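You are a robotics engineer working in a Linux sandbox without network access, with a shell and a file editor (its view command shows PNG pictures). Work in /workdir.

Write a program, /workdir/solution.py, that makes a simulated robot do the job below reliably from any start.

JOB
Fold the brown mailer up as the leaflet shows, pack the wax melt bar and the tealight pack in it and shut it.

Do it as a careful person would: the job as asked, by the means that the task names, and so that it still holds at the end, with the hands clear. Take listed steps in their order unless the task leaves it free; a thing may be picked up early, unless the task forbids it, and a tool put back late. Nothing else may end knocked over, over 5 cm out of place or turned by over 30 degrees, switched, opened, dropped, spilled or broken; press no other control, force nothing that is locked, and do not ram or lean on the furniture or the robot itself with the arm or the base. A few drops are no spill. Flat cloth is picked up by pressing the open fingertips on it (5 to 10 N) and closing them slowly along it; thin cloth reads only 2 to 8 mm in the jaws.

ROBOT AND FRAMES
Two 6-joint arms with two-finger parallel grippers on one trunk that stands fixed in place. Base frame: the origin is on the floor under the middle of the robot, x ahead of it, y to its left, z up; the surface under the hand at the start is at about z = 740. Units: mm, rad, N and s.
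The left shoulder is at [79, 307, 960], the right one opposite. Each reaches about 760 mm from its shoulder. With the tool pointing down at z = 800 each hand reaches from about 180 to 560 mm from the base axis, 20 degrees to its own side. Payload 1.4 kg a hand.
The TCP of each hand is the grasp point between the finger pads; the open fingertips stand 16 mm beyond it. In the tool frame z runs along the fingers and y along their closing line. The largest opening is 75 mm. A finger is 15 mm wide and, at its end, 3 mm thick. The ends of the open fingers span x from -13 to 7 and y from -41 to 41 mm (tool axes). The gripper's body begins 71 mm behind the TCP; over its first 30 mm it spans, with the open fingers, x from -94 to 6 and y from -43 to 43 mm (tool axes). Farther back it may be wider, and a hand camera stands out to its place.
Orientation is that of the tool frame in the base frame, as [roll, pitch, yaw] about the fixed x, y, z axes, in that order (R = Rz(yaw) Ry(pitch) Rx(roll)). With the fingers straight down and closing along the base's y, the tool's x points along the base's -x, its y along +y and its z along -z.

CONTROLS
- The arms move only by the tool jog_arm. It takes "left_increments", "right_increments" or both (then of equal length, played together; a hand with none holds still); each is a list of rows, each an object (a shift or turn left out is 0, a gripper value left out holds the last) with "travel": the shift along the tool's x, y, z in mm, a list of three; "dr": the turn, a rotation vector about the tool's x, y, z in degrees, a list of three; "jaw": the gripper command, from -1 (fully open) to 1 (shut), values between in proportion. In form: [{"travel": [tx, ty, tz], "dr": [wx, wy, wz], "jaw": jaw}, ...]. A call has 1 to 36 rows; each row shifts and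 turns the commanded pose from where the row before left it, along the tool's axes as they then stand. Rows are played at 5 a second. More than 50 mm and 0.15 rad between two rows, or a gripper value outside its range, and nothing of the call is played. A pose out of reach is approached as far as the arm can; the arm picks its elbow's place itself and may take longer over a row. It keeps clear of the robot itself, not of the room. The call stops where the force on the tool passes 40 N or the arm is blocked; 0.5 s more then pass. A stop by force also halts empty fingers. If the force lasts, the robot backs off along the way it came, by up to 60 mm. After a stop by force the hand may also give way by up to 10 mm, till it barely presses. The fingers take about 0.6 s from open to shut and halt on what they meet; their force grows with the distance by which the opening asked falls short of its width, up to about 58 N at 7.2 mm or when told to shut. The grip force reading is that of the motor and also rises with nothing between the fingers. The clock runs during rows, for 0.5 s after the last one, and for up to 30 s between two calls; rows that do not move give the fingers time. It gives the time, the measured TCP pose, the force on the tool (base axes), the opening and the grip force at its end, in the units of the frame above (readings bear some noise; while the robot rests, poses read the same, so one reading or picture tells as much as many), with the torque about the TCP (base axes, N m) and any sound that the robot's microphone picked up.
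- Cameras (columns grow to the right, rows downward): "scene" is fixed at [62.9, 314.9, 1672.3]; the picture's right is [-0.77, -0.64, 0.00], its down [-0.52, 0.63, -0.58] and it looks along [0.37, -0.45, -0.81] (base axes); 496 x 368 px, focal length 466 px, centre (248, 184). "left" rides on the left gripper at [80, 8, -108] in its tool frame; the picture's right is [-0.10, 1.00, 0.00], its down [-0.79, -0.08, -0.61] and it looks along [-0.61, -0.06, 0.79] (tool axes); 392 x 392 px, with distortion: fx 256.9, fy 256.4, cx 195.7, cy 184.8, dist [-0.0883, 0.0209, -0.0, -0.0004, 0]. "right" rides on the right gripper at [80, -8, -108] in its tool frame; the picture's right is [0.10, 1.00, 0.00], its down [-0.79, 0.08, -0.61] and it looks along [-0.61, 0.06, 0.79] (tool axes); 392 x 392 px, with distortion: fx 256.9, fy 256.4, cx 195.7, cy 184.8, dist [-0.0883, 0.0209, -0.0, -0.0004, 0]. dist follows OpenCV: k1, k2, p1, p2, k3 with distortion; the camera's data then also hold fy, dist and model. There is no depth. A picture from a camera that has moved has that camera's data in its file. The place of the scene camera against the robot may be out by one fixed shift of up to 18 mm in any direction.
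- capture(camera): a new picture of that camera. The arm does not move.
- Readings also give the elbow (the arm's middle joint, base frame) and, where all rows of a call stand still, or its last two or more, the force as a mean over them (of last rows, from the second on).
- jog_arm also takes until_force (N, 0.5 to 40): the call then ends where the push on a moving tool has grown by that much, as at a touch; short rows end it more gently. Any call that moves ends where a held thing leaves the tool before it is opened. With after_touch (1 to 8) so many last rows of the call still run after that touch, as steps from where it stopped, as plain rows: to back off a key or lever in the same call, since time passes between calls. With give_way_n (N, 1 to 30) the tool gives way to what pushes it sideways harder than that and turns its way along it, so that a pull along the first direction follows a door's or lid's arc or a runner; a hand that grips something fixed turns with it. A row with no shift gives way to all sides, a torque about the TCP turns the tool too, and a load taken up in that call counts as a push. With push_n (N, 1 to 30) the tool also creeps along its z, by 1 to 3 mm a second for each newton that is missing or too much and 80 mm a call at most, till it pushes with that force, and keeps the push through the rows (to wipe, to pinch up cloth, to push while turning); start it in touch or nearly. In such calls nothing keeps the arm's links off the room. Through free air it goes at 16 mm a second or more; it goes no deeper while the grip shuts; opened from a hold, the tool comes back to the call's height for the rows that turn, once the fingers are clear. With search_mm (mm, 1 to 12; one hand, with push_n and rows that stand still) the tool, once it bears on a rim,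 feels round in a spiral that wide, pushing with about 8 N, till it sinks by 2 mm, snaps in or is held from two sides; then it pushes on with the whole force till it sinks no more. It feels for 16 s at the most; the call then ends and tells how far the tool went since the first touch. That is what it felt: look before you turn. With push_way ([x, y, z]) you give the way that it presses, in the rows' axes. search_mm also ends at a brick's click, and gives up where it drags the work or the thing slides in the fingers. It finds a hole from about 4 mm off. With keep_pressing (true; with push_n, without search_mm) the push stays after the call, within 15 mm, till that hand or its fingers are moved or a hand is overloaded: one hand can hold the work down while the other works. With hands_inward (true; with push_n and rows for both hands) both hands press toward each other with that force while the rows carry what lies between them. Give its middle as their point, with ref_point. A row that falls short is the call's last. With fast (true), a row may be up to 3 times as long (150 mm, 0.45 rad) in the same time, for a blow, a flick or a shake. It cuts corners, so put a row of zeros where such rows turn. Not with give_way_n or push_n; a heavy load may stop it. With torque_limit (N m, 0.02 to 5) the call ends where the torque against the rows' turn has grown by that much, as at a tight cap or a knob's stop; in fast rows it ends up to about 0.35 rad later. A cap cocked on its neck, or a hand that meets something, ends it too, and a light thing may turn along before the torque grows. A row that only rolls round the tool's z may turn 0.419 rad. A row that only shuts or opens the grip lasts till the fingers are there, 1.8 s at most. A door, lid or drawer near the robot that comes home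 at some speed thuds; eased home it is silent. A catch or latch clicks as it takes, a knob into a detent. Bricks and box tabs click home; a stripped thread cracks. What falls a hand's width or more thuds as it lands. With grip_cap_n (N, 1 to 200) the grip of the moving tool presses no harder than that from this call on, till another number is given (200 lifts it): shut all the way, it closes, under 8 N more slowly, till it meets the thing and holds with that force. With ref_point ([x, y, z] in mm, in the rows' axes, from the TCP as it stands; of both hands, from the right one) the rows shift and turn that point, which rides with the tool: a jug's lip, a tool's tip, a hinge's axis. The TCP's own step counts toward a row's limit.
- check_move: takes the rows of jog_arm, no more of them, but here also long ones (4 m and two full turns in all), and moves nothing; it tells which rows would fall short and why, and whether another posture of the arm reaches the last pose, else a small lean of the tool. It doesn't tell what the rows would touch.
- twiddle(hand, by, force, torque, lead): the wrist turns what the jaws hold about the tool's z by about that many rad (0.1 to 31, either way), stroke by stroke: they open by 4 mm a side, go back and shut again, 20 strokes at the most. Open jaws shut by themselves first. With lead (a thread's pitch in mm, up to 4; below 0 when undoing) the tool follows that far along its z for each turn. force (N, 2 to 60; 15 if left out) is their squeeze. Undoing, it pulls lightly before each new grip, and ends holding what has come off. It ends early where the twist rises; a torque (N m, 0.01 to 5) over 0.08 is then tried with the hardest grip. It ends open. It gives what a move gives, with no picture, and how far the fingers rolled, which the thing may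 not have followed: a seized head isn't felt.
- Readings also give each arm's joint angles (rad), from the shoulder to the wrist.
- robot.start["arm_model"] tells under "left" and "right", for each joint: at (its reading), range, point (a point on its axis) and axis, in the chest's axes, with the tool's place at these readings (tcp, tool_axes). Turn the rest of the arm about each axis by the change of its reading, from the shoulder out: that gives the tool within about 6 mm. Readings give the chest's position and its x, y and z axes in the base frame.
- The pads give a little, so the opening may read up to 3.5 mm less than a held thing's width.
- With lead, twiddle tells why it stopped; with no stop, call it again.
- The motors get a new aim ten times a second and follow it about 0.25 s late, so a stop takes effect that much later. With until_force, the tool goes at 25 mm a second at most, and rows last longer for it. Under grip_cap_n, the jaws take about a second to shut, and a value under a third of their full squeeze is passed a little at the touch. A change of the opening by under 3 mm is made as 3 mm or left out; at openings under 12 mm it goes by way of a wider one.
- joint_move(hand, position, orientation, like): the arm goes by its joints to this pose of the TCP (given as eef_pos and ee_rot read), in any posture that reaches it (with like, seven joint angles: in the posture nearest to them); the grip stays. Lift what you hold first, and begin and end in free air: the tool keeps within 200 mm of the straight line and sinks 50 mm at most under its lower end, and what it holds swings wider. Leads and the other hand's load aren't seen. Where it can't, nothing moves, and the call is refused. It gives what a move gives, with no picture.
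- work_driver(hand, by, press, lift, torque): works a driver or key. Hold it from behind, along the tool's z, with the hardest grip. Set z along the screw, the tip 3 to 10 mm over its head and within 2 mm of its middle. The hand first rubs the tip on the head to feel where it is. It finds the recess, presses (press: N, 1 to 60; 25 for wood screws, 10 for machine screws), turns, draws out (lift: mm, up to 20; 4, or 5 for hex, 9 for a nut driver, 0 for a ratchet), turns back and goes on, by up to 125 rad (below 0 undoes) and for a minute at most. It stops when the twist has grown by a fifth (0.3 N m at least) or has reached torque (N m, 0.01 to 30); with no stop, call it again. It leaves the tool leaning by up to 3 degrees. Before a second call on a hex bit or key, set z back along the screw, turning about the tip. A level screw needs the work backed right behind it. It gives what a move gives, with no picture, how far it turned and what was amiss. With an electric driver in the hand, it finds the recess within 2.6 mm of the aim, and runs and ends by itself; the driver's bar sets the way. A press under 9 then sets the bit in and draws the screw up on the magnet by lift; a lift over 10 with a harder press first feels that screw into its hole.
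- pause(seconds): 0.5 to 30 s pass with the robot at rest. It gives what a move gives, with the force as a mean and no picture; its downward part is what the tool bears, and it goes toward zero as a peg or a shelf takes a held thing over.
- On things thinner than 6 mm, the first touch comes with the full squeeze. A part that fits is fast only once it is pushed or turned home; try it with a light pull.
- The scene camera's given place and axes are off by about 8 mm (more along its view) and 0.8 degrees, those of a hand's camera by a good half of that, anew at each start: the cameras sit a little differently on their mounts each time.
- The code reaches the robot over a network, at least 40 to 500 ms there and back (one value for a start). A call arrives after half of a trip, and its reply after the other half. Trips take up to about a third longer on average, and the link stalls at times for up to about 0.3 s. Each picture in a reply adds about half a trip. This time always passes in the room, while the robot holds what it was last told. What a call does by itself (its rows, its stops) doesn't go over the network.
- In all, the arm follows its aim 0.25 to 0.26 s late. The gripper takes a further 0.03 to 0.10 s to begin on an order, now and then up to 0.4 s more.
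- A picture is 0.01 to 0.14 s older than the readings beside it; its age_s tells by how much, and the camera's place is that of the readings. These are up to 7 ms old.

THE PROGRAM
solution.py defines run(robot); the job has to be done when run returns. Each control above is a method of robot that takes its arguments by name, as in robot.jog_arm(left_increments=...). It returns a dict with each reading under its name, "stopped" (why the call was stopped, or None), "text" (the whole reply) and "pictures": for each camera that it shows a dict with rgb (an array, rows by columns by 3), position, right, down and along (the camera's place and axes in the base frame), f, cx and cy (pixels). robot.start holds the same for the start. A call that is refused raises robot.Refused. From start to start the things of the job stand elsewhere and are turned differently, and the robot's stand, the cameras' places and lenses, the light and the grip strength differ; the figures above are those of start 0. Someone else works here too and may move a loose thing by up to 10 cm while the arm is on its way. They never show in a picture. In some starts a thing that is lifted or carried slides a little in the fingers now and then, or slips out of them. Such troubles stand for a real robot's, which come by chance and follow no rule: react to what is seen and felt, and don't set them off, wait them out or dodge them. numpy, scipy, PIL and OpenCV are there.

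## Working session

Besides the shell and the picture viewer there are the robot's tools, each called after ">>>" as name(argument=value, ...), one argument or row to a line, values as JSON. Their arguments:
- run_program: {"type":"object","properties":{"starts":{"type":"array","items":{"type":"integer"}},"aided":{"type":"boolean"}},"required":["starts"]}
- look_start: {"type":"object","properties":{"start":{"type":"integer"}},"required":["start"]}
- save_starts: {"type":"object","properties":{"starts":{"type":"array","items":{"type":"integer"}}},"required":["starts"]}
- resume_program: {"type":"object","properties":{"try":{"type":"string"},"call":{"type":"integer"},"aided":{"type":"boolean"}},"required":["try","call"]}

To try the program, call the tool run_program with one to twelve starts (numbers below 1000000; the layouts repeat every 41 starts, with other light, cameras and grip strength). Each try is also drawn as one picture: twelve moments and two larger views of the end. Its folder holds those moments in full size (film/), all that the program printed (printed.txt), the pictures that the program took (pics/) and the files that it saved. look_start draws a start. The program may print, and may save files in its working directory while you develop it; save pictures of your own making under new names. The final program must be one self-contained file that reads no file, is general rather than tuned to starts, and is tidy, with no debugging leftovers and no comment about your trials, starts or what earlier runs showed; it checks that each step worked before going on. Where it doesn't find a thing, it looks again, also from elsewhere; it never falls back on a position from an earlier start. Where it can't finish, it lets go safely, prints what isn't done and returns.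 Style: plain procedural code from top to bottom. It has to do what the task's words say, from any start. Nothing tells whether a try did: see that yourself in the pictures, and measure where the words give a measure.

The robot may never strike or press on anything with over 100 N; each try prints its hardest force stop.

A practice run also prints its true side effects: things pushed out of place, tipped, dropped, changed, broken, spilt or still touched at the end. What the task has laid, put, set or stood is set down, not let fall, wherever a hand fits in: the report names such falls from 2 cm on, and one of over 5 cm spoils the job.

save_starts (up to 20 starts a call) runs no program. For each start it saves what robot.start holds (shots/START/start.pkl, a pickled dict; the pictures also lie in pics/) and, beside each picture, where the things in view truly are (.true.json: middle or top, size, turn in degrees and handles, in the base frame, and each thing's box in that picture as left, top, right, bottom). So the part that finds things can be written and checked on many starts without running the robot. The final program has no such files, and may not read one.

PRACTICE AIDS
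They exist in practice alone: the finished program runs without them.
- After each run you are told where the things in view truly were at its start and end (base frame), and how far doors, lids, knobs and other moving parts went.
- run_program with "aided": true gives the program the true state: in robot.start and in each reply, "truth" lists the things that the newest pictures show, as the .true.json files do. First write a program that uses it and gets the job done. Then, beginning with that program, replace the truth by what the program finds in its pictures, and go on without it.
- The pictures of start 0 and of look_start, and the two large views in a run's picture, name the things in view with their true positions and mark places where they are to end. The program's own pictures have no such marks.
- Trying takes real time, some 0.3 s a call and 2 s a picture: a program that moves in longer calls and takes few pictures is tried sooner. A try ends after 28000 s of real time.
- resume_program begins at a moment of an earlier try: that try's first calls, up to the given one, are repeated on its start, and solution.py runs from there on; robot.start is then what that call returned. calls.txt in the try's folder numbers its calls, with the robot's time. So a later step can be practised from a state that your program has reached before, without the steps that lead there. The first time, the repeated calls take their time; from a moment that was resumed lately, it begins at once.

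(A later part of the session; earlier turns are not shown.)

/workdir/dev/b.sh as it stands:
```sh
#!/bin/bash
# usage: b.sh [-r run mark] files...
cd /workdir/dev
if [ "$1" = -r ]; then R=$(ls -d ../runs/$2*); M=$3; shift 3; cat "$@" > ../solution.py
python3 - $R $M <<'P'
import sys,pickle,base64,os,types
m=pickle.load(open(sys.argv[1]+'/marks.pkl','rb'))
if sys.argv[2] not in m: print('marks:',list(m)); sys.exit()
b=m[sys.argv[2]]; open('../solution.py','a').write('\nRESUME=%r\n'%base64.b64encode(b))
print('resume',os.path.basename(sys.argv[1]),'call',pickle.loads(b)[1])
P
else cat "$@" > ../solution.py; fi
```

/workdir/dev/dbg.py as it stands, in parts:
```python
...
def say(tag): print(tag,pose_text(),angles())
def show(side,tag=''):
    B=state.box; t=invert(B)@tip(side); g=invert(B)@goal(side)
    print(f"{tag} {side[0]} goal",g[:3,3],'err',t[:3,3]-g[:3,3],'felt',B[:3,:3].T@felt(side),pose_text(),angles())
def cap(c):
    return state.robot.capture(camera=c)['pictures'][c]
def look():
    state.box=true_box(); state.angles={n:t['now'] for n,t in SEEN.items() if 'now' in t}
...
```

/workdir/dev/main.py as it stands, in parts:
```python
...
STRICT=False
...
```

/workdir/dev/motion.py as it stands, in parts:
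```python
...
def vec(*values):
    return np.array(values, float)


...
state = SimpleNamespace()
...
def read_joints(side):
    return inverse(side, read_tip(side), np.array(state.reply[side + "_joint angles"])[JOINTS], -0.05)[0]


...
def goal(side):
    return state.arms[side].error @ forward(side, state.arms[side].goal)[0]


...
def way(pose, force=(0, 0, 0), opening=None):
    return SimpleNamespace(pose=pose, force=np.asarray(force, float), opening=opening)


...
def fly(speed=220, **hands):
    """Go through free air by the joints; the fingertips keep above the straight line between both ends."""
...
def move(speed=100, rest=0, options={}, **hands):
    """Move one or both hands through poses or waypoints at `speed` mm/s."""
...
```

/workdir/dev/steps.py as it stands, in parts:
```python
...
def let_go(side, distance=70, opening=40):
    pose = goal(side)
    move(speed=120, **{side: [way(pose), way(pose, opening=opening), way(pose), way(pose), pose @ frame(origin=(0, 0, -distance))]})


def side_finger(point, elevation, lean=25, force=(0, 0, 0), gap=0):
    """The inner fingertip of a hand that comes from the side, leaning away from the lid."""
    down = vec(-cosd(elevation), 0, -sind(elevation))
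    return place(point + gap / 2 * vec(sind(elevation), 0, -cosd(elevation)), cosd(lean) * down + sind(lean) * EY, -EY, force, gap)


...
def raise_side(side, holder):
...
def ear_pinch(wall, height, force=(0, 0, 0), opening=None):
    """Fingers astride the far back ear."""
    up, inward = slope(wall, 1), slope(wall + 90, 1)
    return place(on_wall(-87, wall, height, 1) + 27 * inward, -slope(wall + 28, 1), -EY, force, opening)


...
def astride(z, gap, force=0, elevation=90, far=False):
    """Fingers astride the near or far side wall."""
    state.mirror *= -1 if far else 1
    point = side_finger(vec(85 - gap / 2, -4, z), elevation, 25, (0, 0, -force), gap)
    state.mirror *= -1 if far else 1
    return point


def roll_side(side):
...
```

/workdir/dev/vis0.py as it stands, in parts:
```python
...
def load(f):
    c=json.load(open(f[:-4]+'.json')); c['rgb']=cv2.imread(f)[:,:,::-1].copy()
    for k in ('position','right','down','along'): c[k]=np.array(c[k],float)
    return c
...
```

```bash
cd /workdir/dev; cat main.py dbg.py loop.py upto.py e24.py off.py mont.py last.sh vis0.py
```

```text
def s_drag():
    look(); w,t=SEEN['wax melt bar'],SEEN['tealight pack']
    target=flat_pose(np.clip((w['centre'][0]+t['centre'][0])/2,360,430),(w['centre'][1]+t['centre'][1])/2-75,5)
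    for k in range(5):
        if abs(heading(state.box))<10 and np.linalg.norm(state.box[:2,3]-target[:2,3])<20: break
        p=slide_blank(target); cap('left'); look()
def s_lift():
    move(speed=160,right=place(vec(0,-40,90),-slope(56),-EX,opening=0),left=place(vec(0,255,100),-slope(82,1),-EX,opening=60))
    hold_down('right',vec(0,-6,0),-slope(56),-EX,16); cap('left'); look()
    for k in range(3):
        lift_lid_edge('left',5,9)
        lift_lid_edge('left',7.5,21); say('set')
        if SEEN['back wall']['now']+SEEN['lid']['now']>3: break
def s_flap():
    reach_under('left',WALL+LID+FLAP,18); back_off('right',40); say('under')
    hold_down('right',vec(0,178,0),-slope(48),-EX,14); cap('left'); say('held')
    bend_wall('left',1,8,122,3,WALL+LID,42)
    back_off('right',60); back_off('left',50); cap('left'); look(); say('flap')
def s_crease():
    start_front_crease('left','right'); cap('right'); look(); say('crease')
def s_front():
    move(speed=160,left=[place(vec(0,300,200),-slope(50,1),-EX),place(vec(0,70,170),-slope(75,1),-EX)])
    hold_down('left',vec(0,30,0),-slope(75,1),-EX,16); cap('right'); look()
    move(speed=100,right=[place(vec(0,-135,20),-slope(38),-EX,opening=0),place(vec(0,-100,8),-slope(38),-EX)])
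    bend_wall('right',-1,25,152)
    back_off('left',150); back_off('right',50)
def s_back():
    cap('right'); look()
    move(speed=160,right=[place(vec(0,-110,130),-slope(55),-EX),place(vec(0,-35,100),-slope(70),-EX)],left=[place(vec(0,220,230),-slope(50,1),-EX),place(vec(0,300,130),-slope(35,1),-EX)])
    hold_down('right',vec(0,-5,0),-slope(70),-EX,16); cap('left'); look(); say('held')
    reach_under('left',WALL+LID)
    move(speed=100,left=[scoop(145,a,1,1) for a in (12,24,36,48)]+[scoop(120,56,1,1.5),scoop(90,62,1,2),scoop(76,32,1),scoop(50,50,1,1.5)]); say('low')
    bend_wall('left',1,60,108,3)
    back_off('right',110)
def s_turn():
    cap('right'); look()
    pinch_front('right',35,0,state.angles['front wall']); say('pinched')
    w,t=SEEN['wax melt bar'],SEEN['tealight pack']
    y=(w['centre'][1]+t['centre'][1])/2
    move(speed=200,left=tool(vec(330,330,960),vec(0.2,-0.2,-1),-EX))
    carry_box('right',flat_pose(410,y,-62)); say('turned')
    let_go('right')
    move(speed=200,right=tool(vec(330,y-260,900),vec(0.2,0.4,-1),-EX)); cap('left'); cap('right'); look()
    pinch_front('left',-45,30,state.angles['front wall']); say('pinched')
    carry_box('left',flat_pose(410,y,-90)); cap('right'); look(); say('turned')
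def ears(side,holder):
    move(rest=2,**{holder:way(goal(holder),(0,0,-14))}); cap(side); look(); say('press')
    push_ear(side,-1,state.angles['front wall'],143)
    cap(side); look()
    push_ear(side,1,state.angles['back wall'],148)
    cap(side); look()
def s_ears():
    ears('right','left')
def s_swap():
    state.mirror=-1
    move(speed=150,right=side_finger(vec(-150,-30,130),110))
    pinch_front('right',-50,30,state.angles['front wall']); state.mirror=1
    let_go('left',90); state.mirror=-1
    move(speed=150,left=side_finger(vec(170,-30,130),50)); cap('left'); look(); say('swapped')
def s_ears2():
    ears('left','right')
def s_raise():
    raise_side('left','right')
    w=state.angles['front wall']; g=goal('right')
    move(speed=40,rest=5,right=way(swung(g,vec(0,-51.5,1.5),EX,w-95),(0,0,-10))); cap('left'); say('nudge')
    move(speed=40,right=swung(g,vec(0,-51.5,1.5),EX,w-87))
    let_go('right',90); cap('left'); look(); say('free')
def s_square():
    square_back_wall('right',state.angles['back wall']); cap('left'); look()
    push_lid_back('left',-52); cap('left'); look()
def s_roll():
    roll_side('left'); shut_side('left'); print(seat_side('left'))
def s_second():
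    cap('left'); look(); state.mirror=1
    move(rest=4,options=dict(grip_cap_n=200),left=astride(30,0,far=True))
    let_go('right',90); move(rest=1,left=astride(30,0,12,far=True))
    fly(right=side_finger(vec(200,-10,130),50)); cap('right'); look(); say('second')
    raise_side('right','left'); cap('right'); look()
def s_roll2():
    roll_side('right'); shut_side('right'); print(seat_side('right'))
    move(speed=100,options=dict(grip_cap_n=200),right=[astride(30,30),astride(30,30),astride(95,30),side_finger(vec(220,-10,130),80)],left=[astride(30,30,0,far=True),astride(30,30,0,far=True),astride(95,30,far=True)])
    state.mirror=-1; move(speed=150,left=side_finger(vec(220,-10,130),80)); cap('scene'); look(); say('free')
def item(n):
    t=SEEN[n]; return flat_pose(*t['centre'][:2],t['yaw'])
def s_pack():
    pack('right',item('tealight pack'),19,3); look()
    pack('left',item('wax melt bar'),18,22); look(); say('packed')
STRICT=False
STEPS=[s_drag,s_lift,s_flap,s_crease,s_front,s_back,s_turn,s_ears,s_swap,s_ears2,s_raise,s_square,s_roll,s_second,s_roll2,s_pack]

# ---- development helpers
import pickle, time, base64
np.set_printoptions(precision=1,suppress=True,linewidth=200)
STRICT=True
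RESUME=None
class Counter:
    def __init__(s,robot,n): s.robot,s.n,s.start,s.Refused=robot,n,robot.start,robot.Refused
    def __getattr__(s,name):
        def call(**k):
            r=getattr(s.robot,name)(**k); s.n+=1
            for t in r.get('truth',[]): SEEN[t['name'].replace('brown mailer ','')]=dict(t,call=s.n)
            for l in r.get('text','').splitlines():
                if any(w in l.lower() for w in ('sound','click','heard','thud')): print('SOUND',l)
            return r
        return call
SEEN={}; MARKS={}
def begin(robot):
    if RESUME is None:
        set_up(robot); state.robot=Counter(robot,0); state.mirror=1
        for t in robot.start.get('truth',[]): SEEN[t['name'].replace('brown mailer ','')]=dict(t,call=0)
        return None
    name,n,saved,seen=pickle.loads(base64.b64decode(RESUME))
    state.__dict__.update(saved); state.robot=Counter(robot,n); SEEN.update(seen)
    for a in state.arms.values(): a.__dict__.setdefault('trim',np.zeros(6)); a.__dict__.setdefault('adrift',True)
    return name
def mark(name):
    saved={k:v for k,v in state.__dict__.items() if k!='robot'}
    saved['reply']={k:v for k,v in state.reply.items() if k not in('pictures','truth')}
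    MARKS[name]=pickle.dumps((name,state.robot.n,saved,SEEN)); pickle.dump(MARKS,open('marks.pkl','wb'))
def truth():
    return {k:t for k,t in SEEN.items() if t['call']==state.robot.n} or SEEN
def true_box():
    t=SEEN['brown mailer']; return frame(about(EZ,t['yaw']),[t['centre'][0],t['centre'][1],740.])
def angles():
    ab=lambda n:''.join(w[0] for w in n.replace('wall top','top').split())
    new={n:t['now'] for n,t in sorted(SEEN.items()) if 'now' in t and abs(t['now']-LAST.get(n,0))>1.4}; LAST.update(new)
    return ' '.join(f"{ab(n)}={v:.0f}" for n,v in new.items())
def pose_text():
    m=SEEN['brown mailer']; return '[%.0f %.0f %.0f y%.0f t%.0f]'%(*m['centre'],m['yaw'],m['tilt'])+('' if m['call']==state.robot.n else '?')
def say(tag): print(tag,pose_text(),angles())
def show(side,tag=''):
    B=state.box; t=invert(B)@tip(side); g=invert(B)@goal(side)
    print(f"{tag} {side[0]} goal",g[:3,3],'err',t[:3,3]-g[:3,3],'felt',B[:3,:3].T@felt(side),pose_text(),angles())
def cap(c):
    return state.robot.capture(camera=c)['pictures'][c]
def look():
    state.box=true_box(); state.angles={n:t['now'] for n,t in SEEN.items() if 'now' in t}
VERBOSE=False
LAST={}
def run(robot):
    name=begin(robot); names=[s.__name__[2:] for s in STEPS]
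    for s in STEPS[names.index(name) if name in names else 0:]:
        mark(s.__name__[2:]); s()
    mark('end')
STEPS=STEPS[:[s.__name__ for s in STEPS].index('s_turn')]
STRICT=False; VERBOSE=True
def s_end():
    cap('scene'); look(); lid=state.lid=state.angles['lid']
    fly(**both(lambda: wing_pinch(lid,5,110,50)))
    move(speed=100,**both(lambda: wing_pinch(lid,5,75,50)))
    for s in SIDES: settle(s); cap(s)
    move(speed=70,**both(lambda: wing_pinch(lid,5,18,50)))
    move(rest=5,**both(lambda: wing_pinch(lid,5))); show('left','pinched'); show('right')
    move(speed=70,rest=10,**both(lambda: [wing_pinch(-10,a) for a in (15,30,45,60,75,85)])); cap('scene'); show('left','turned'); show('right')
    move(speed=90,**both(lambda: [wing_pinch(-10,60),wing_pinch(-10,55,gap=30),wing_pinch(-10,52,gap=30),wing_pinch(-10,50,85,gap=30)])); cap('left');cap('right'); show('left','off'); show('right')
def s_clamp():
    look(); lid=state.angles['lid']
    move(speed=120,**both(lambda: [wing_clamp(lid,150,30,66),wing_clamp(lid,128,26,66)]))
    for s in SIDES: settle(s); cap(s)
    move(speed=50,**both(lambda: [wing_clamp(lid,105,28,66),wing_clamp(lid,80,35,66),wing_clamp(lid,58,33,66)])); cap('left');cap('right'); show('left','in'); show('right')
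    move(speed=50,rest=3,**both(lambda: [wing_clamp(lid,56,31,36)])); cap('left');cap('right'); show('left','clamped'); show('right')
    move(speed=60,rest=8,**both(lambda: [wing_clamp(a,56,31,36) for a in np.linspace(lid,55,8)])); cap('left');cap('right'); show('left','carried'); show('right')
    move(speed=50,**both(lambda: [wing_clamp(55,80,33,42),wing_clamp(53,115,33,46)])); cap('left');cap('right'); show('left','out'); show('right')
STEPS=[s_end,s_clamp]
import pickle,sys,types
exec(open('motion.py').read()); exec(open('dbg.py').read()); exec(open('steps.py').read())
st=pickle.load(open('../shots/35/start.pkl','rb'))
set_up(types.SimpleNamespace(start=st)); state.mirror=1
NEUTRAL=vec(0,0.4,1.6,0.8,1.57,0)
def chk(side,w,tag=''):
    pose=w.pose if hasattr(w,'pose') else w
    best=None
    for j6 in (0,-1.4,1.4):
        s=NEUTRAL.copy(); s[5]=j6; s[0]=np.arctan2(pose[1,3]-(300 if side=='left' else -300),pose[0,3]-60)
        r=inverse(side,pose,s)
        if best is None or r[1]+r[2]<best[1]+best[2]-0.1: best=r
    print(tag,side[0],np.round(best[0],2).tolist(),'miss %.1f mm %.1f deg'%best[1:])
    return best
import sys, cv2, numpy as np, glob, os
# usage: mont.py out cols scale [rot] files...
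out=sys.argv[1]; cols=int(sys.argv[2]); sc=float(sys.argv[3]); fs=sys.argv[4:]
rot=False
if fs[0]=='rot': rot=True; fs=fs[1:]
ims=[]
for f in fs:
    im=cv2.imread(f)
    if rot and ('left' in f or 'right' in f): im=im[::-1,::-1].copy()
    im=cv2.resize(im,None,fx=sc,fy=sc,interpolation=cv2.INTER_CUBIC if sc>1 else cv2.INTER_AREA)
    cv2.putText(im,os.path.basename(f)[:-4],(3,13),0,0.45,(0,0,0),3);cv2.putText(im,os.path.basename(f)[:-4],(3,13),0,0.45,(255,255,255),1)
    ims.append(im)
h=max(i.shape[0] for i in ims);w=max(i.shape[1] for i in ims)
rows=(len(ims)+cols-1)//cols
M=np.zeros((h*rows,w*cols,3),np.uint8)
for k,im in enumerate(ims): M[k//cols*h:k//cols*h+im.shape[0],k%cols*w:k%cols*w+im.shape[1]]=im
cv2.imwrite(out,M)
#!/bin/bash
# usage: last.sh [cols] [scale] [n-th last]
cd /workdir/dev; R=$(ls -d ../runs/*/ | tail -${3:-1} | head -1); P=$R/pics
python3 mont.py ../v/m.png ${1:-4} ${2:-1} rot $(ls $P/*.png | grep -v /000_)
import numpy as np, cv2, json
from scipy.spatial.transform import Rotation as Rot
def load(f):
    c=json.load(open(f[:-4]+'.json')); c['rgb']=cv2.imread(f)[:,:,::-1].copy()
    for k in ('position','right','down','along'): c[k]=np.array(c[k],float)
    return c
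def camRt(c):
    R=np.array([c['right'],c['down'],c['along']]); u,_,v=np.linalg.svd(R); return (u@v).T,np.array(c['position'],float)
def proj(c,P,R=None,t=None):
    if R is None: R,t=camRt(c)
    q=(np.asarray(P,float)-t)@R; z=np.maximum(q[...,2],1e-3); x=q[...,0]/z; y=q[...,1]/z
    if 'dist' in c:
        k1,k2,p1,p2,k3=c['dist']; r2=np.minimum(x*x+y*y,2.0); d=1+k1*r2+k2*r2*r2+k3*r2**3
        x,y=x*d+2*p1*x*y+p2*(r2+2*x*x),y*d+p1*(r2+2*y*y)+2*p2*x*y
    return np.stack([c['f']*x+c['cx'],c.get('fy',c['f'])*y+c['cy']],-1)
def ortho(c,B,b,xr,yr,s,R=None,t=None):
    X,Y=np.meshgrid(np.arange(xr[0],xr[1],1/s),np.arange(yr[1],yr[0],-1/s))
    P=np.stack([X,Y,0*X],-1)@B.T+b
    uv=proj(c,P,R,t).astype(np.float32)
    return cv2.remap(c['rgb'],uv[...,0],uv[...,1],cv2.INTER_CUBIC)
```

View /workdir/start0/pics/000_scene.png

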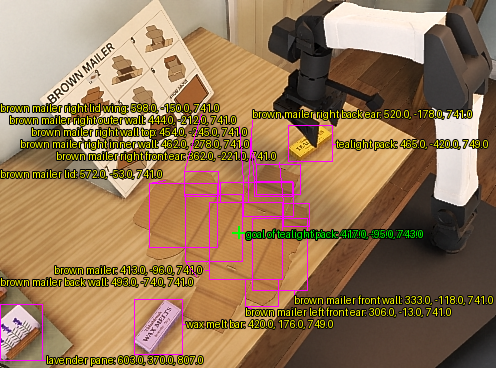

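```bash
cd /workdir; ls v runs | head -120; ls runs/057_start35 runs/057_start35/pics; cat shots/35/pics/*scene.true.json | head -c 2500
```

```text
runs:
002_start1
004_start0
005_start0
006_start20
006_start9
007_start35
008_start9
009_start35
010_start35
011_start35
012_start35
013_start35
014_start35
015_start9
016_start9
017_start9
018_start9
019_start35
020_start35
021_start35
022_start35
023_start34
024_start34
025_start34
026_start34
027_start0
027_start35
027_start9
028_start9
029_start9
030_start9
031_start9
032_start9
033_start34
033_start35
033_start9
034_start34
035_start34
036_start34
037_start34
038_start34
039_start34
040_start35
041_start35
042_start35
043_start35
044_start35
045_start35
046_start35
047_start35
048_start35
049_start35
050_start35
051_start35
052_start35
053_start35
054_start35
055_start12
055_start3
055_start35
056_start35
057_start35

v:
m.png
m2.png
s0.png
runs/057_start35:
calls.txt
film
film.png
marks.pkl
pics
printed.txt
solution.py

runs/057_start35/pics:
027_left.json
027_left.png
035_left.json
035_left.png
063_left.json
063_left.png
072_left.json
072_left.png
084_scene.json
084_scene.png
089_right.json
089_right.png
096_right.json
096_right.png
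106_right.json
106_right.png
113_left.json
113_left.png
{"time_s": 0.0, "things": [{"name": "brown mailer", "centre": [486.0, 11.0, 741.0], "size": [176.0, 103.0, 3.0], "yaw": -92.0, "tilt": 0, "foot_top_z": [740.0, 743.0], "box": [237, 183, 294, 240]}, {"name": "wax melt bar", "centre": [470.0, 294.0, 749.0], "size": [100.0, 42.0, 18.0], "yaw": -107.0, "tilt": 0, "foot_top_z": [740.0, 758.0], "box": [223, 283, 268, 338]}, {"name": "brown mailer inside", "top": [490.0, 10.0, 743.0], "size": [132.0, 76.0], "yaw": -92.0}, {"name": "tealight pack", "centre": [482.0, -339.0, 749.0], "size": [120.0, 42.0, 19.0], "yaw": -95.0, "tilt": 0, "foot_top_z": [740.0, 759.0], "box": [279, 119, 301, 145]}, {"name": "brown mailer left front ear", "centre": [407.0, 120.0, 741.0], "handles": [[412.0, 137.0, 741.0]], "moves": "turns", "axis": [1.0, -0.03, 0.0], "pivot": [405.0, 98.0, 741.0], "now": -0.0, "shut_open": [90.0, 0.0], "box": [278, 239, 306, 259]}, {"name": "brown mailer front wall", "centre": [403.0, 13.0, 741.0], "moves": "turns", "axis": [0.03, 1.0, 0.0], "pivot": [434.0, 12.0, 741.0], "now": 0.0, "shut_open": [90.0, 0.0], "box": [281, 191, 317, 245]}, {"name": "brown mailer left outer wall", "centre": [489.0, 130.0, 741.0], "moves": "turns", "axis": [1.0, -0.03, 0.0], "pivot": [488.0, 99.0, 741.0], "now": -0.0, "shut_open": [90.0, 0.0], "box": [229, 231, 280, 262]}, {"name": "brown mailer left wall top", "centre": [490.0, 165.0, 741.0], "moves": "turns", "axis": [1.0, -0.03, 0.0], "pivot": [490.0, 162.0, 741.0], "now": -0.0, "shut_open": [90.0, 0.0], "box": [230, 251, 273, 263]}, {"name": "brown mailer left inner wall", "centre": [491.0, 199.0, 741.0], "handles": [[492.0, 223.0, 741.0]], "moves": "turns", "axis": [1.0, -0.03, 0.0], "pivot": [490.0, 169.0, 741.0], "now": -0.0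, "shut_open": [90.0, 0.0], "box": [222, 254, 272, 287]}, {"name": "brown mailer right front ear", "centre": [401.0, -95.0, 741.0], "handles": [[405.0, -112.0, 741.0]], "moves": "turns", "axis": [-1.0, 0.03, 0.0], "pivot": [400.0, -72.0, 741.0], "now": -0.0, "shut_open": [90.0, 0.0], "box": [295, 180, 317, 195]}, {"name": "brown mailer left back ear", "centre": [570.0, 116.0, 741.0], "handles": [[567.0, 133.0, 741.0]], "moves": "turns", "axis": [1.0, -0.03, 0.0], "pivot": [572.0, 93.0, 741.0], "now": 0.0, "shut_open": [90.0, 0.0], "box": [211, 225, 236, 245]}, {"name": "brown mailer back wall", "centre": [569.0, 8.0, 741.0], "moves": "turns", "axis": [-0.03, -1.0, 0.0], "pivot": [537.0, 9.0, 741.0], "now": -0.0, "shut_open": [90.0, 0.0], "box": [
```

```bash
cd /workdir; ls runs/004_start0/pics runs/005_start0/pics runs/002_start1/pics | head -70; python3 - <<'P'
import json,glob
best=[]
for n in range(40):
    for f in glob.glob(f'/workdir/shots/{n}/pics/*.true.json'):
        for t in json.load(open(f))['things']:
            if 'leaflet' in t['name']:
                b=t['box']; best.append(((b[2]-b[0])*(b[3]-b[1]),f,b))
print(sorted(best)[-4:])
print({t['name'] for f in glob.glob('/workdir/shots/*/pics/*.true.json') for t in json.load(open(f))['things']})
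P
```

```text
runs/002_start1/pics:
000_left.json
000_left.png
000_right.json
000_right.png
000_scene.json
000_scene.png

runs/004_start0/pics:
000_left.json
000_left.png
000_right.json
000_right.png
000_scene.json
000_scene.png
002_right.json
002_right.png
004_right.json
004_right.png
008_right.json
008_right.png
010_right.json
010_right.png
013_right.json
013_right.png
015_right.json
015_right.png
016_scene.json
016_scene.png

runs/005_start0/pics:
000_left.json
000_left.png
000_right.json
000_right.png
000_scene.json
000_scene.png
003_right.json
003_right.png
006_right.json
006_right.png
008_right.json
008_right.png
012_right.json
012_right.png
014_right.json
014_right.png
017_right.json
017_right.png
019_right.json
019_right.png
022_right.json
022_right.png
024_right.json
024_right.png
028_left.json
028_left.png
031_left.json
031_left.png
033_left.json
033_left.png
036_left.json
036_left.png
037_scene.json
037_scene.png
[]
{'brown mailer', 'brown mailer tuck flap', 'brown mailer right wall top', 'brown mailer left back ear', 'brown mailer left wall top', 'brown mailer lid', 'brown mailer right outer wall', 'brown mailer left lid wing', 'tealight pack', 'heather pane', 'brown mailer back wall', 'brown mailer front wall', 'brown mailer left inner wall', 'brown mailer right front ear', 'brown mailer right lid wing', 'lavender pane', 'brown mailer left front ear', 'brown mailer right inner wall', 'brown mailer inside', 'brown mailer right back ear', 'wax melt bar', 'brown mailer left outer wall'}
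```

```bash
cd /workdir/dev; python3 mont.py ../v/m.png 4 0.7 rot ../runs/004_start0/pics/0{02,04,08,10,13,15}_right.png ../runs/005_start0/pics/0{03,06}_right.png
```

```text
(no output)
```

View /workdir/v/m.png

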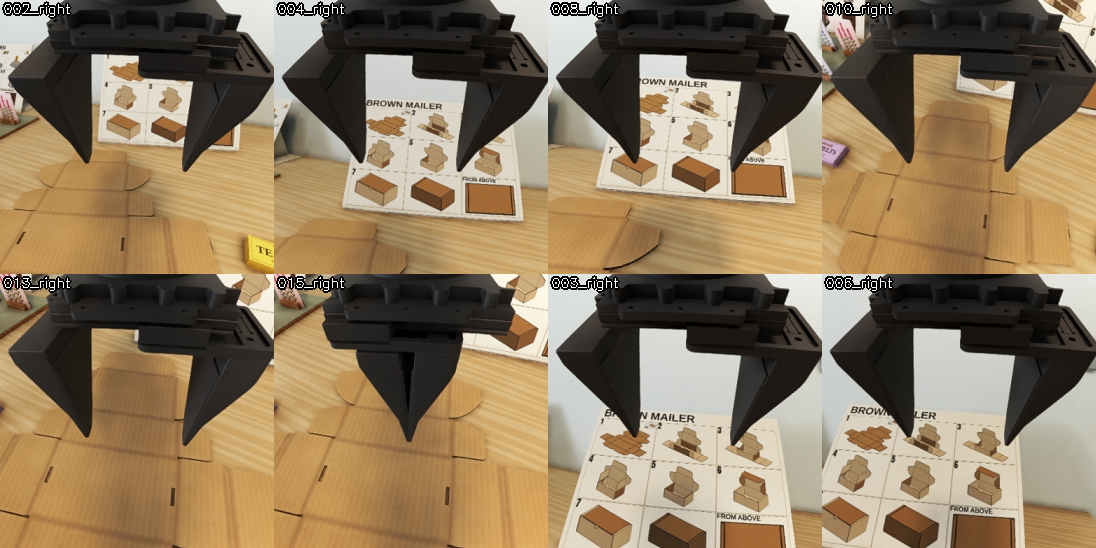

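```bash
cd /workdir/dev; python3 - <<'P'
import cv2
im=cv2.imread('../runs/005_start0/pics/006_right.png')[::-1,::-1]
cv2.imwrite('../v/m.png',cv2.resize(im[190:392,10:310],None,fx=3.3,fy=3.3,interpolation=cv2.INTER_CUBIC))
P
```

```text
(no output)
```

View /workdir/v/m.png

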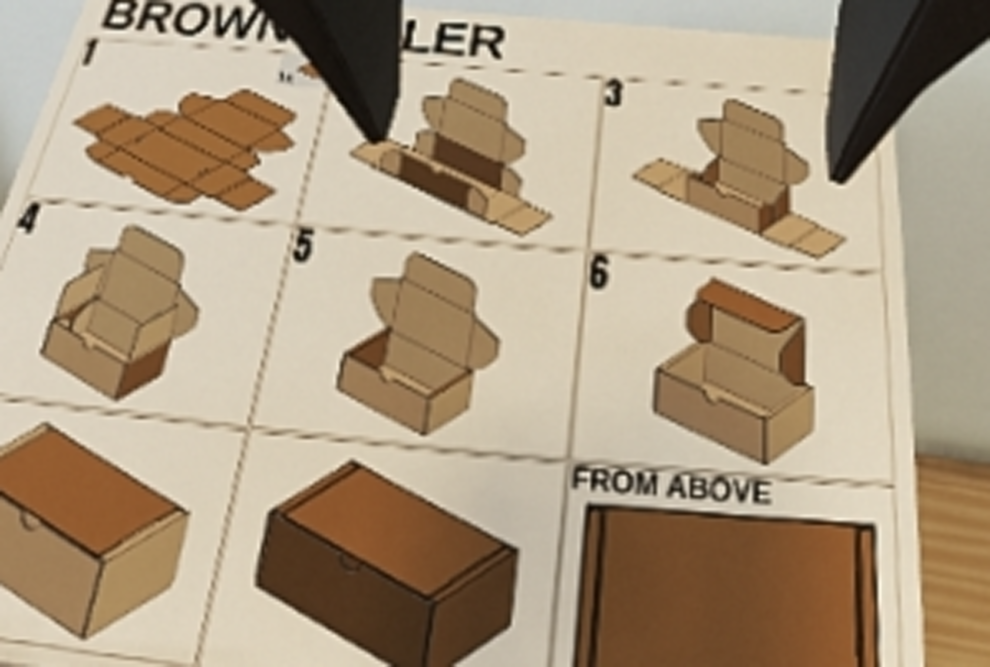

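```bash
cd /workdir/dev; python3 - <<'P'
import pickle,glob
for r in ['033_start35','040_start35','045_start35','052_start35','057_start35']:
    m=pickle.load(open(f'../runs/{r}/marks.pkl','rb'))
    for k,b in m.items():
        n,c,s,seen=pickle.loads(b)
        w=seen['wax melt bar']; print(r,k,c,w['centre'],w['yaw'],w['call'],seen['brown mailer']['centre'],seen['brown mailer']['yaw'])
P
python3 mont.py ../v/m.png 3 0.6 $(ls ../runs/057_start35/film/* | head -6)
```

```text
033_start35 drag 0 [470.0, 294.0, 749.0] -107.0 0 [486.0, 11.0, 741.0] -92.0
033_start35 lift 20 [470.0, 294.0, 749.0] -107.0 20 [419.0, -95.0, 742.0] -5.0
033_start35 back 47 [470.0, 294.0, 749.0] -107.0 47 [419.0, -95.0, 741.0] -5.0
033_start35 front 55 [461.0, 264.0, 749.0] -107.0 55 [419.0, -97.0, 741.0] -4.0
040_start35 lift 20 [470.0, 294.0, 749.0] -107.0 20 [419.0, -95.0, 742.0] -5.0
040_start35 crease 41 [470.0, 294.0, 749.0] -107.0 41 [419.0, -95.0, 745.0] -5.0
040_start35 front 54 [468.0, 289.0, 749.0] -106.0 54 [419.0, -91.0, 754.0] -6.0
040_start35 back 71 [468.0, 289.0, 749.0] -106.0 71 [419.0, -90.0, 755.0] -6.0
040_start35 turn 88 [464.0, 263.0, 749.0] -107.0 88 [418.0, -93.0, 741.0] -7.0
040_start35 ears 103 [464.0, 263.0, 749.0] -107.0 103 [388.0, -37.0, 743.0] -89.0
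045_start35 roll2 172 [465.0, 261.0, 749.0] -107.0 172 [418.0, -36.0, 741.0] -80.0
045_start35 open 186 [465.0, 261.0, 749.0] -107.0 186 [411.0, -23.0, 742.0] -80.0
045_start35 end 190 [465.0, 261.0, 749.0] -107.0 190 [411.0, -23.0, 741.0] -79.0
052_start35 seat 242 [465.0, 261.0, 749.0] -107.0 242 [417.0, -21.0, 742.0] -76.0
052_start35 pack 252 [465.0, 261.0, 749.0] -107.0 252 [423.0, -24.0, 741.0] -78.0
052_start35 pack2 262 [465.0, 261.0, 749.0] -107.0 262 [420.0, -24.0, 741.0] -78.0
052_start35 end 272 [419.0, -20.0, 771.0] -102.0 272 [430.0, -24.0, 741.0] -86.0
057_start35 lift 20 [470.0, 294.0, 749.0] -107.0 20 [419.0, -95.0, 742.0] -5.0
057_start35 flap 40 [470.0, 294.0, 749.0] -107.0 40 [419.0, -96.0, 741.0] -5.0
057_start35 crease 55 [466.0, 259.0, 749.0] -107.0 55 [419.0, -96.0, 742.0] -5.0
057_start35 front 68 [464.0, 238.0, 749.0] -106.0 68 [419.0, -94.0, 743.0] -5.0
057_start35 back 81 [464.0, 238.0, 749.0] -106.0 81 [419.0, -93.0, 752.0] -5.0
057_start35 end 96 [463.0, 210.0, 749.0] -106.0 96 [419.0, -95.0, 741.0] -5.0
```

View /workdir/v/m.png

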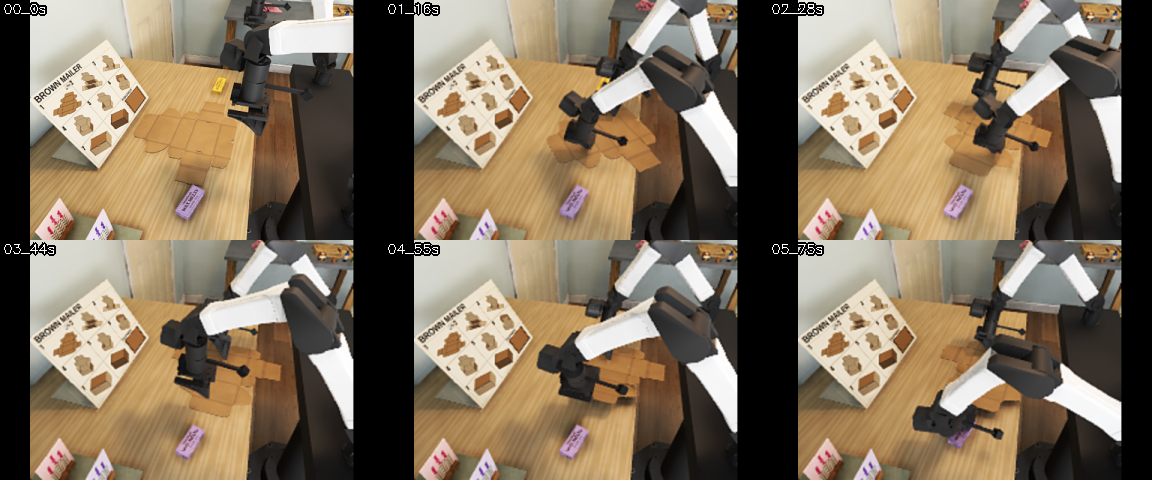

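```bash
cd /workdir/dev; cat > from.py <<'P'
STEPS=STEPS[[s.__name__ for s in STEPS].index('s_turn'):]
P
./b.sh -r 057 end motion.py dbg.py steps.py main.py from.py loop.py
```

```text
resume 057_start35 call 96
```

>>> resume_program(
  try="057_start35",
  call=96,
  aided=true,
)

```text
start 35: the program ran to its end; ended at 468 s after 136 calls; force stops 2, the hardest at 90 N; side effects: order box front is still touched; order box flap is still touched; wax melt bar was let fall 4 cm into its place; picture: runs/058_start35/film.png
truly, at the start (base frame, mm): brown mailer middle [486.0, 11.0, 741.0], turned -92.0 degrees; wax melt bar middle [470.0, 294.0, 749.0], turned -107.0 degrees; brown mailer inside top [490.0, 10.0, 743.0], turned -92.0 degrees; tealight pack middle [482.0, -339.0, 749.0], turned -95.0 degrees; brown mailer left front ear middle [407.0, 120.0, 741.0], turned to -0.0 degrees (shut 90.0, open 0.0); brown mailer front wall middle [403.0, 13.0, 741.0], turned to 0.0 degrees (shut 90.0, open 0.0); brown mailer left outer wall middle [489.0, 130.0, 741.0], turned to -0.0 degrees (shut 90.0, open 0.0); brown mailer left wall top middle [490.0, 165.0, 741.0], turned to -0.0 degrees (shut 90.0, open 0.0); brown mailer left inner wall middle [491.0, 199.0, 741.0], turned to -0.0 degrees (shut 90.0, open 0.0); brown mailer right front ear middle [401.0, -95.0, 741.0], turned to -0.0 degrees (shut 90.0, open 0.0); brown mailer left back ear middle [570.0, 116.0, 741.0], turned to 0.0 degrees (shut 90.0, open 0.0); brown mailer back wall middle [569.0, 8.0, 741.0], turned to -0.0 degrees (shut 90.0, open 0.0); brown mailer right outer wall middle [482.0, -109.0, 741.0], turned to -0.0 degrees (shut 90.0, open 0.0); brown mailer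 right wall top middle [481.0, -144.0, 741.0], turned to -0.0 degrees (shut 90.0, open 0.0); brown mailer right back ear middle [564.0, -99.0, 741.0], turned to 0.0 degrees (shut 90.0, open 0.0); brown mailer right inner wall middle [480.0, -178.0, 741.0], turned to -0.0 degrees (shut 90.0, open 0.0)
truly, at the end (base frame, mm): brown mailer middle [512.0, 61.0, 759.0], turned -85.0 degrees; wax melt bar middle [461.0, 195.0, 790.0], turned -86.0 degrees; brown mailer inside top [515.0, 61.0, 762.0], turned -85.0 degrees; tealight pack middle [482.0, -342.0, 749.0], turned -93.0 degrees; brown mailer left inner wall middle [480.0, 157.0, 823.0], turned to 73.0 degrees (shut 90.0, open 0.0); brown mailer left wall top middle [483.0, 186.0, 809.0], turned to 32.6 degrees (shut 90.0, open 0.0); brown mailer left front ear middle [464.0, 145.0, 778.0], turned to 83.7 degrees (shut 90.0, open 0.0); brown mailer front wall middle [451.0, 56.0, 770.0], turned to 85.9 degrees (shut 90.0, open 0.0); brown mailer left outer wall middle [494.0, 168.0, 783.0], turned to 52.7 degrees (shut 90.0, open 0.0); brown mailer left back ear middle [522.0, 149.0, 798.0], turned to 85.4 degrees (shut 90.0, open 0.0); brown mailer left lid wing middle [536.0, 164.0, 886.0], turned to -1.3 degrees (shut 90.0, open 0.0); brown mailer back wall middle [550.0, 64.0, 806.0], turned to 88.7 degrees (shut 90.0, open 0.0); brown mailer lid middle [544.0, 64.0, 886.0], turned to -23.4 degrees (shut 90.0, open 0.0); brown mailer right inner wall middle [508.0, -21.0, 789.0], turned to 84.5 degrees (shut 90.0, open 0.0); brown mailer right front ear middle [479.0, -27.0, 778.0], turned to 89.4 degrees (shut 90.0, open 0.0); brown mailer right lid wing middle [553.0, -36.0, 886.0], turned to -1.4 degrees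 (shut 90.0, open 0.0)
truly, parts that move: brown mailer left front ear turns from 90 (shut) to 0 (open) degrees: -0 at the start, -22.4 to 142.3 on the way, 83.7 at the end; brown mailer front wall turns from 90 (shut) to 0 (open) degrees: 0 at the start, 0 to 144.7 on the way, 85.9 at the end; brown mailer left outer wall turns from 90 (shut) to 0 (open) degrees: -0 at the start, -0 to 95.2 on the way, 52.7 at the end; brown mailer left wall top turns from 90 (shut) to 0 (open) degrees: -0 at the start, -0 to 65.2 on the way, 32.6 at the end; brown mailer left inner wall turns from 90 (shut) to 0 (open) degrees: -0 at the start, -0 to 124.5 on the way, 73 at the end; brown mailer right front ear turns from 90 (shut) to 0 (open) degrees: -0 at the start, -22.4 to 150.1 on the way, 89.4 at the end; brown mailer left back ear turns from 90 (shut) to 0 (open) degrees: 0 at the start, -4.5 to 133.9 on the way, 85.4 at the end; brown mailer back wall turns from 90 (shut) to 0 (open) degrees: -0 at the start, -0 to 104.7 on the way, 88.7 at the end
 (right hand): the arm was blocked; the commanded pose is now the measured one
at item r goal [105.9 -38.5 145.1] err [0. 0. 0.] felt [ 0.1 -0.1 -0.8] [445 36 869 y-84 t15] lt=59 riw=87 rt=92
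STOP stopped in row 9 (right hand): the arm was blocked; the commanded pose is now the measured one
73.5 14.4
IK right miss 8 lean 5 [0.7, 1.22, 0.42, 1.5, 1.49, 2.02]
STOP stopped in row 8 (right hand): the arm was blocked; the commanded pose is now the measured one
over r goal [153.1 -71.3 172.8] err [-0.  0.  0.] felt [ 0.1 -0.1 -0.8] [442 -26 884 y-91 t19] riw=84 rlw=-5 rt=95
STOP right hand out of reach, approached as far as the arm can: row 19 (row 19: the arm would meet the other arm; short by 12.0 mm and 0.052 rad)
down r goal [ 42.1 -16.2  58. ] err [ 0. -0. -0.] felt [ 0.   0.  -0.7] [443 96 797 y-75 t4] l=-27
STOP right hand out of reach, approached as far as the arm can: row 1 (row 1: the arm would meet the other arm; short by 6.0 mm and 0.035 rad)
IK right miss 7 lean 5 [0.71, 1.2, 0.42, 1.5, 1.5, 2.02]
STOP right hand out of reach, approached as far as the arm can: row 1 (row 1: the arm would meet the other arm; short by 19.0 mm and 0.07 rad)
wax melt bar [-110.7   50.4    9. ] -31.0 0
tealight pack [433.2 -75.7   9. ] -18.0 0
at item l goal [-110.7   50.4    8. ] err [1.  1.8 2.6] felt [ 1.   0.1 -5.4] [511 62 758 y-86 t19] fw=86 lfe=84 liw=73 low=50 lt=36 l=-23 rlw=-1
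41.6 11.5
IK left miss 0 lean 11 [0.36, 0.63, 1.5, 1.01, 1.5, 2.02]
STOP left hand out of reach, approached as far as the arm can: row 7 (row 7: the arm would meet the other arm; short by 24.0 mm and 0.105 rad)
over l goal [-73.3  30.7  96. ] err [0. 0. 0.] felt [-0.   0.  -0.7] [512 61 759 y-85 t20] liw=76 low=59 lt=33 tf=68
IK left miss 0 lean 11 [0.36, 0.75, 1.61, 0.79, 1.5, 2.02]
STOP left hand out of reach, approached as far as the arm can: row 1 (row 1: the arm would meet the other arm; short by 19.0 mm and 0.052 rad)
down l goal [-73.   30.9  95.9] err [-0.  0. -0.] felt [-0.   0.  -0.7] [512 61 759 y-85 t20] 
STOP left hand out of reach, approached as far as the arm can: row 1 (row 1: the arm would meet the other arm; short by 12.0 mm and 0.035 rad)
IK left miss 0 lean 11 [0.36, 0.62, 1.49, 1.04, 1.5, 2.02]
STOP left hand out of reach, approached as far as the arm can: row 1 (row 1: the arm would meet the other arm; short by 22.0 mm and 0.087 rad)
wax melt bar [-137.9  -39.1   50. ] -1.0 88
tealight pack [398.9 -65.    9. ] -8.0 0
packed [512 61 759 y-85 t20] lbe=85 liw=73 low=53
```

```bash
cd /workdir/dev; cut -c1-220 ../runs/058_start35/printed.txt | head -70
```

```text
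pinched [413 -97 742 y0 t0] bw=60 fw=84 lfe=-8 rfe=-8 tf=64
turned [408 -52 743 y-57 t1] bw=53 fw=82
pinched [408 -52 741 y-57 t0] fw=80
turned [418 -62 743 y-89 t1] fw=79
press [418 -62 742 y-89 t0] 
peak [418 -62 742 y-89 t0] rfe=150
rest [418 -62 742 y-89 t0] rfe=89
peak [418 -62 742 y-89 t0] bw=46 rbe=137
rest [418 -62 742 y-89 t0] rbe=81
swapped [427 -56 742 y-85 t0] fw=74
press [427 -56 742 y-85 t0] 
peak [428 -57 742 y-85 t0] lfe=142
rest [428 -56 742 y-85 t0] lfe=84
peak [429 -57 742 y-85 t0] bw=48 lbe=134
rest [429 -57 742 y-85 t0] lbe=78
lifted [428 -58 752 y-84 t7] row=7
scooped [429 -57 742 y-85 t0] liw=8 low=14 lt=9 row=1
up [430 -58 741 y-86 t0] lbe=98 lfe=111 liw=3 low=95 lt=5
nudge [432 -57 741 y-85 t0] fw=93 lbe=78 lfe=88 low=48
free [432 -57 741 y-85 t0] fw=86 lfe=84
IK right miss 1 lean 27 [0.28, 1.16, 0.42, 1.31, 1.51, 0.23]
IK right miss 1 lean 17 [0.3, 1.25, 0.42, 1.41, 1.52, 0.23]
IK right miss 0 lean 7 [0.31, 1.34, 0.42, 1.49, 1.52, 0.23]
IK right miss 0 lean 7 [0.31, 1.34, 0.42, 1.49, 1.52, 0.23]
ear pinched [431 -59 745 y-83 t3] rbe=87
2.1
IK right miss 0 lean 7 [0.31, 1.34, 0.42, 1.49, 1.52, 0.23]
squared r goal [87.  18.4 24.7] err [-0.1 -3.7  2.2] felt [ 0.4 -2.1 -6.5] [426 -61 741 y-82 t0] bw=92 lbe=87 low=45 rbe=91
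lid back [431 -56 741 y-85 t0] llw=-4 low=49 l=-43 rbe=86 rfe=86
over l goal [-81.  -4.  75.] err [-0.8  2.7  3.3] felt [ 4.5  2.3 -2.6] [431 -56 741 y-85 t0] lbe=90 lfe=90 liw=14 llw=-2 low=90 lt=19 l=-22
level l goal [-66.  -4.  54.] err [1.5 3.6 5.7] felt [ 2.5  1.5 -6.8] [431 -56 741 y-85 t0] lt=65
65 l goal [-74.5  -4.   13.5] err [ 1.9  7.7 12.3] felt [ 0.2 -0.2 -3.9] [431 -57 741 y-85 t0] liw=85
shut l goal [-85.1  -4.   18. ] err [-1.7  9.6  6.4] felt [-0.4 -1.  -0.6] [431 -57 741 y-85 t0] liw=115
8.4
wiped l goal [-85.  -4.  20.] err [-3.2  6.2  0.9] felt [  0.4   1.2 -19.1] [431 -56 741 y-85 t0] liw=120 lt=60
wiped l goal [-85.  -4.  20.] err [-6.2  2.4 15.7] felt [  2.    4.2 -29. ] [432 -56 741 y-85 t0] 
STOP stopped in row 2 (left hand): the force on the tool passed its limit at 90 N (the readings are from after the stop); the commanded pose is now the measured one
False
second [420 -45 747 y-85 t4] rbe=81
lifted [423 -33 756 y-85 t6] 
scooped [427 -43 744 y-84 t2] riw=8 row=12 rt=9
up [428 -40 743 y-83 t2] bw=90 liw=118 lt=62 rbe=89 rfe=89 riw=1 row=89
over r goal [81. -4. 75.] err [ 3.6  1.7 -2.1] felt [-3.6  2.5 -2.2] [428 -41 743 y-83 t1] riw=12 rt=29
level r goal [66. -4. 54.] err [0.1 3.  1.7] felt [-0.3 -0.1 -2.8] [428 -41 743 y-83 t1] riw=11 rt=79
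65 r goal [74.5 -4.  13.5] err [-1.8  5.8  7.1] felt [ 0.   0.6 -3.9] [428 -41 743 y-83 t1] riw=60 rt=94
shut r goal [85.1 -4.  18. ] err [-0.2  8.2  3.4] felt [ 1.1 -2.3  4.1] [428 -41 742 y-82 t1] riw=112 rt=68
8.6
SOUND heard: click
wiped r goal [85. -4. 20.] err [3.3 4.3 1.7] felt [  0.1   1.5 -19.7] [428 -42 741 y-82 t0] riw=92 rt=89
True
STOP stopped in row 2 (right hand): the force on the tool passed its limit at 40 N (the readings are from after the stop); the commanded pose is now the measured one
free [438 93 838 y-78 t7] fw=88 liw=120 lt=53 riw=90
STOP stopped in row 6 (right hand): the arm was blocked; the commanded pose is now the measured one
STOP stopped in row 10 (right hand): the arm was blocked; the commanded pose is now the measured one
at item r goal [105.9 -38.5 145.1] err [0. 0. 0.] felt [ 0.1 -0.1 -0.8] [445 36 869 y-84 t15] lt=59 riw=87 rt=92
STOP stopped in row 9 (right hand): the arm was blocked; the commanded pose is now the measured one
73.5 14.4
IK right miss 8 lean 5 [0.7, 1.22, 0.42, 1.5, 1.49, 2.02]
STOP stopped in row 8 (right hand): the arm was blocked; the commanded pose is now the measured one
over r goal [153.1 -71.3 172.8] err [-0.  0.  0.] felt [ 0.1 -0.1 -0.8] [442 -26 884 y-91 t19] riw=84 rlw=-5 rt=95
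STOP right hand out of reach, approached as far as the arm can: row 19 (row 19: the arm would meet the other arm; short by 12.0 mm and 0.052 rad)
down r goal [ 42.1 -16.2  58. ] err [ 0. -0. -0.] felt [ 0.   0.  -0.7] [443 96 797 y-75 t4] l=-27
STOP right hand out of reach, approached as far as the arm can: row 1 (row 1: the arm would meet the other arm; short by 6.0 mm and 0.035 rad)
IK right miss 7 lean 5 [0.71, 1.2, 0.42, 1.5, 1.5, 2.02]
STOP right hand out of reach, approached as far as the arm can: row 1 (row 1: the arm would meet the other arm; short by 19.0 mm and 0.07 rad)
wax melt bar [-110.7   50.4    9. ] -31.0 0
tealight pack [433.2 -75.7   9. ] -18.0 0
at item l goal [-110.7   50.4    8. ] err [1.  1.8 2.6] felt [ 1.   0.1 -5.4] [511 62 758 y-86 t19] fw=86 lfe=84 liw=73 low=50 lt=36 l=-23 rlw=-1
41.6 11.5
IK left miss 0 lean 11 [0.36, 0.63, 1.5, 1.01, 1.5, 2.02]
```

```bash
cd /workdir/dev; cat > e26.py <<'P'
def unload(side):
    arm=state.arms[side]; arm.goal=read_joints(side)
    move(rest=2,**{side:goal(side)})
def seat_side(side):
    for k,(z,grip,push) in enumerate(((26,12,10),(46,11,13),(46,14,15))):
        if k: move(speed=70, **{side: [astride(20, 28), astride(z, 28)]})
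        move(rest=7, options=dict(grip_cap_n=grip), **{side: astride(z, 0)}); show(side,'squeezed %.1f'%state.reply[side+'_opening'])
        done="click" in state.reply["text"]
        if not done:
            move(speed=25, rest=3, **{side: [astride(z-4, 0, push), astride(20, 0, push)]}); show(side, 'wiped %.1f'%state.reply[side+'_opening'])
            done="click" in state.reply["text"]
        unload(side)
        move(rest=4, **{side: way(goal(side),opening=28)}); show(side,'opened')
        if done or "click" in state.reply["text"]: return True
    return False
def s_roll():
    move(speed=50,rest=2,right=ear_pinch(86,30,(0,0,-12))); cap('left'); say('eased')
    roll_side('left')
    move(speed=50,rest=2,right=ear_pinch(100,30,(0,0,-12))); say('square')
    assert seat_side('left')
def s_second():
    cap('left'); look(); state.mirror=1
    move(speed=50,left=astride(30,28,far=True))
    move(rest=4,options=dict(grip_cap_n=200),left=astride(30,0,far=True))
    unload('right'); let_go('right',90); move(rest=1,left=astride(30,0,12,far=True))
    fly(right=side_finger(vec(200,-10,130),50)); cap('right'); look(); say('second')
    raise_side('right','left'); cap('right'); look()
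def s_roll2():
    roll_side('right'); assert seat_side('right')
    unload('left')
    move(rest=3,options=dict(grip_cap_n=200),left=way(goal('left'),opening=30),right=way(goal('right'),opening=30))
    move(speed=100,right=[astride(95,30),side_finger(vec(220,-10,130),80)],left=[astride(95,30,far=True)])
    state.mirror=-1; move(speed=150,left=side_finger(vec(220,-10,130),80)); cap('scene'); look(); say('free')
STEPS=[s_roll,s_second,s_roll2,s_pack]; STRICT=True
P
./b.sh -r 058 roll motion.py dbg.py steps.py main.py e26.py loop.py
```

```text
resume 058_start35 call 169
```

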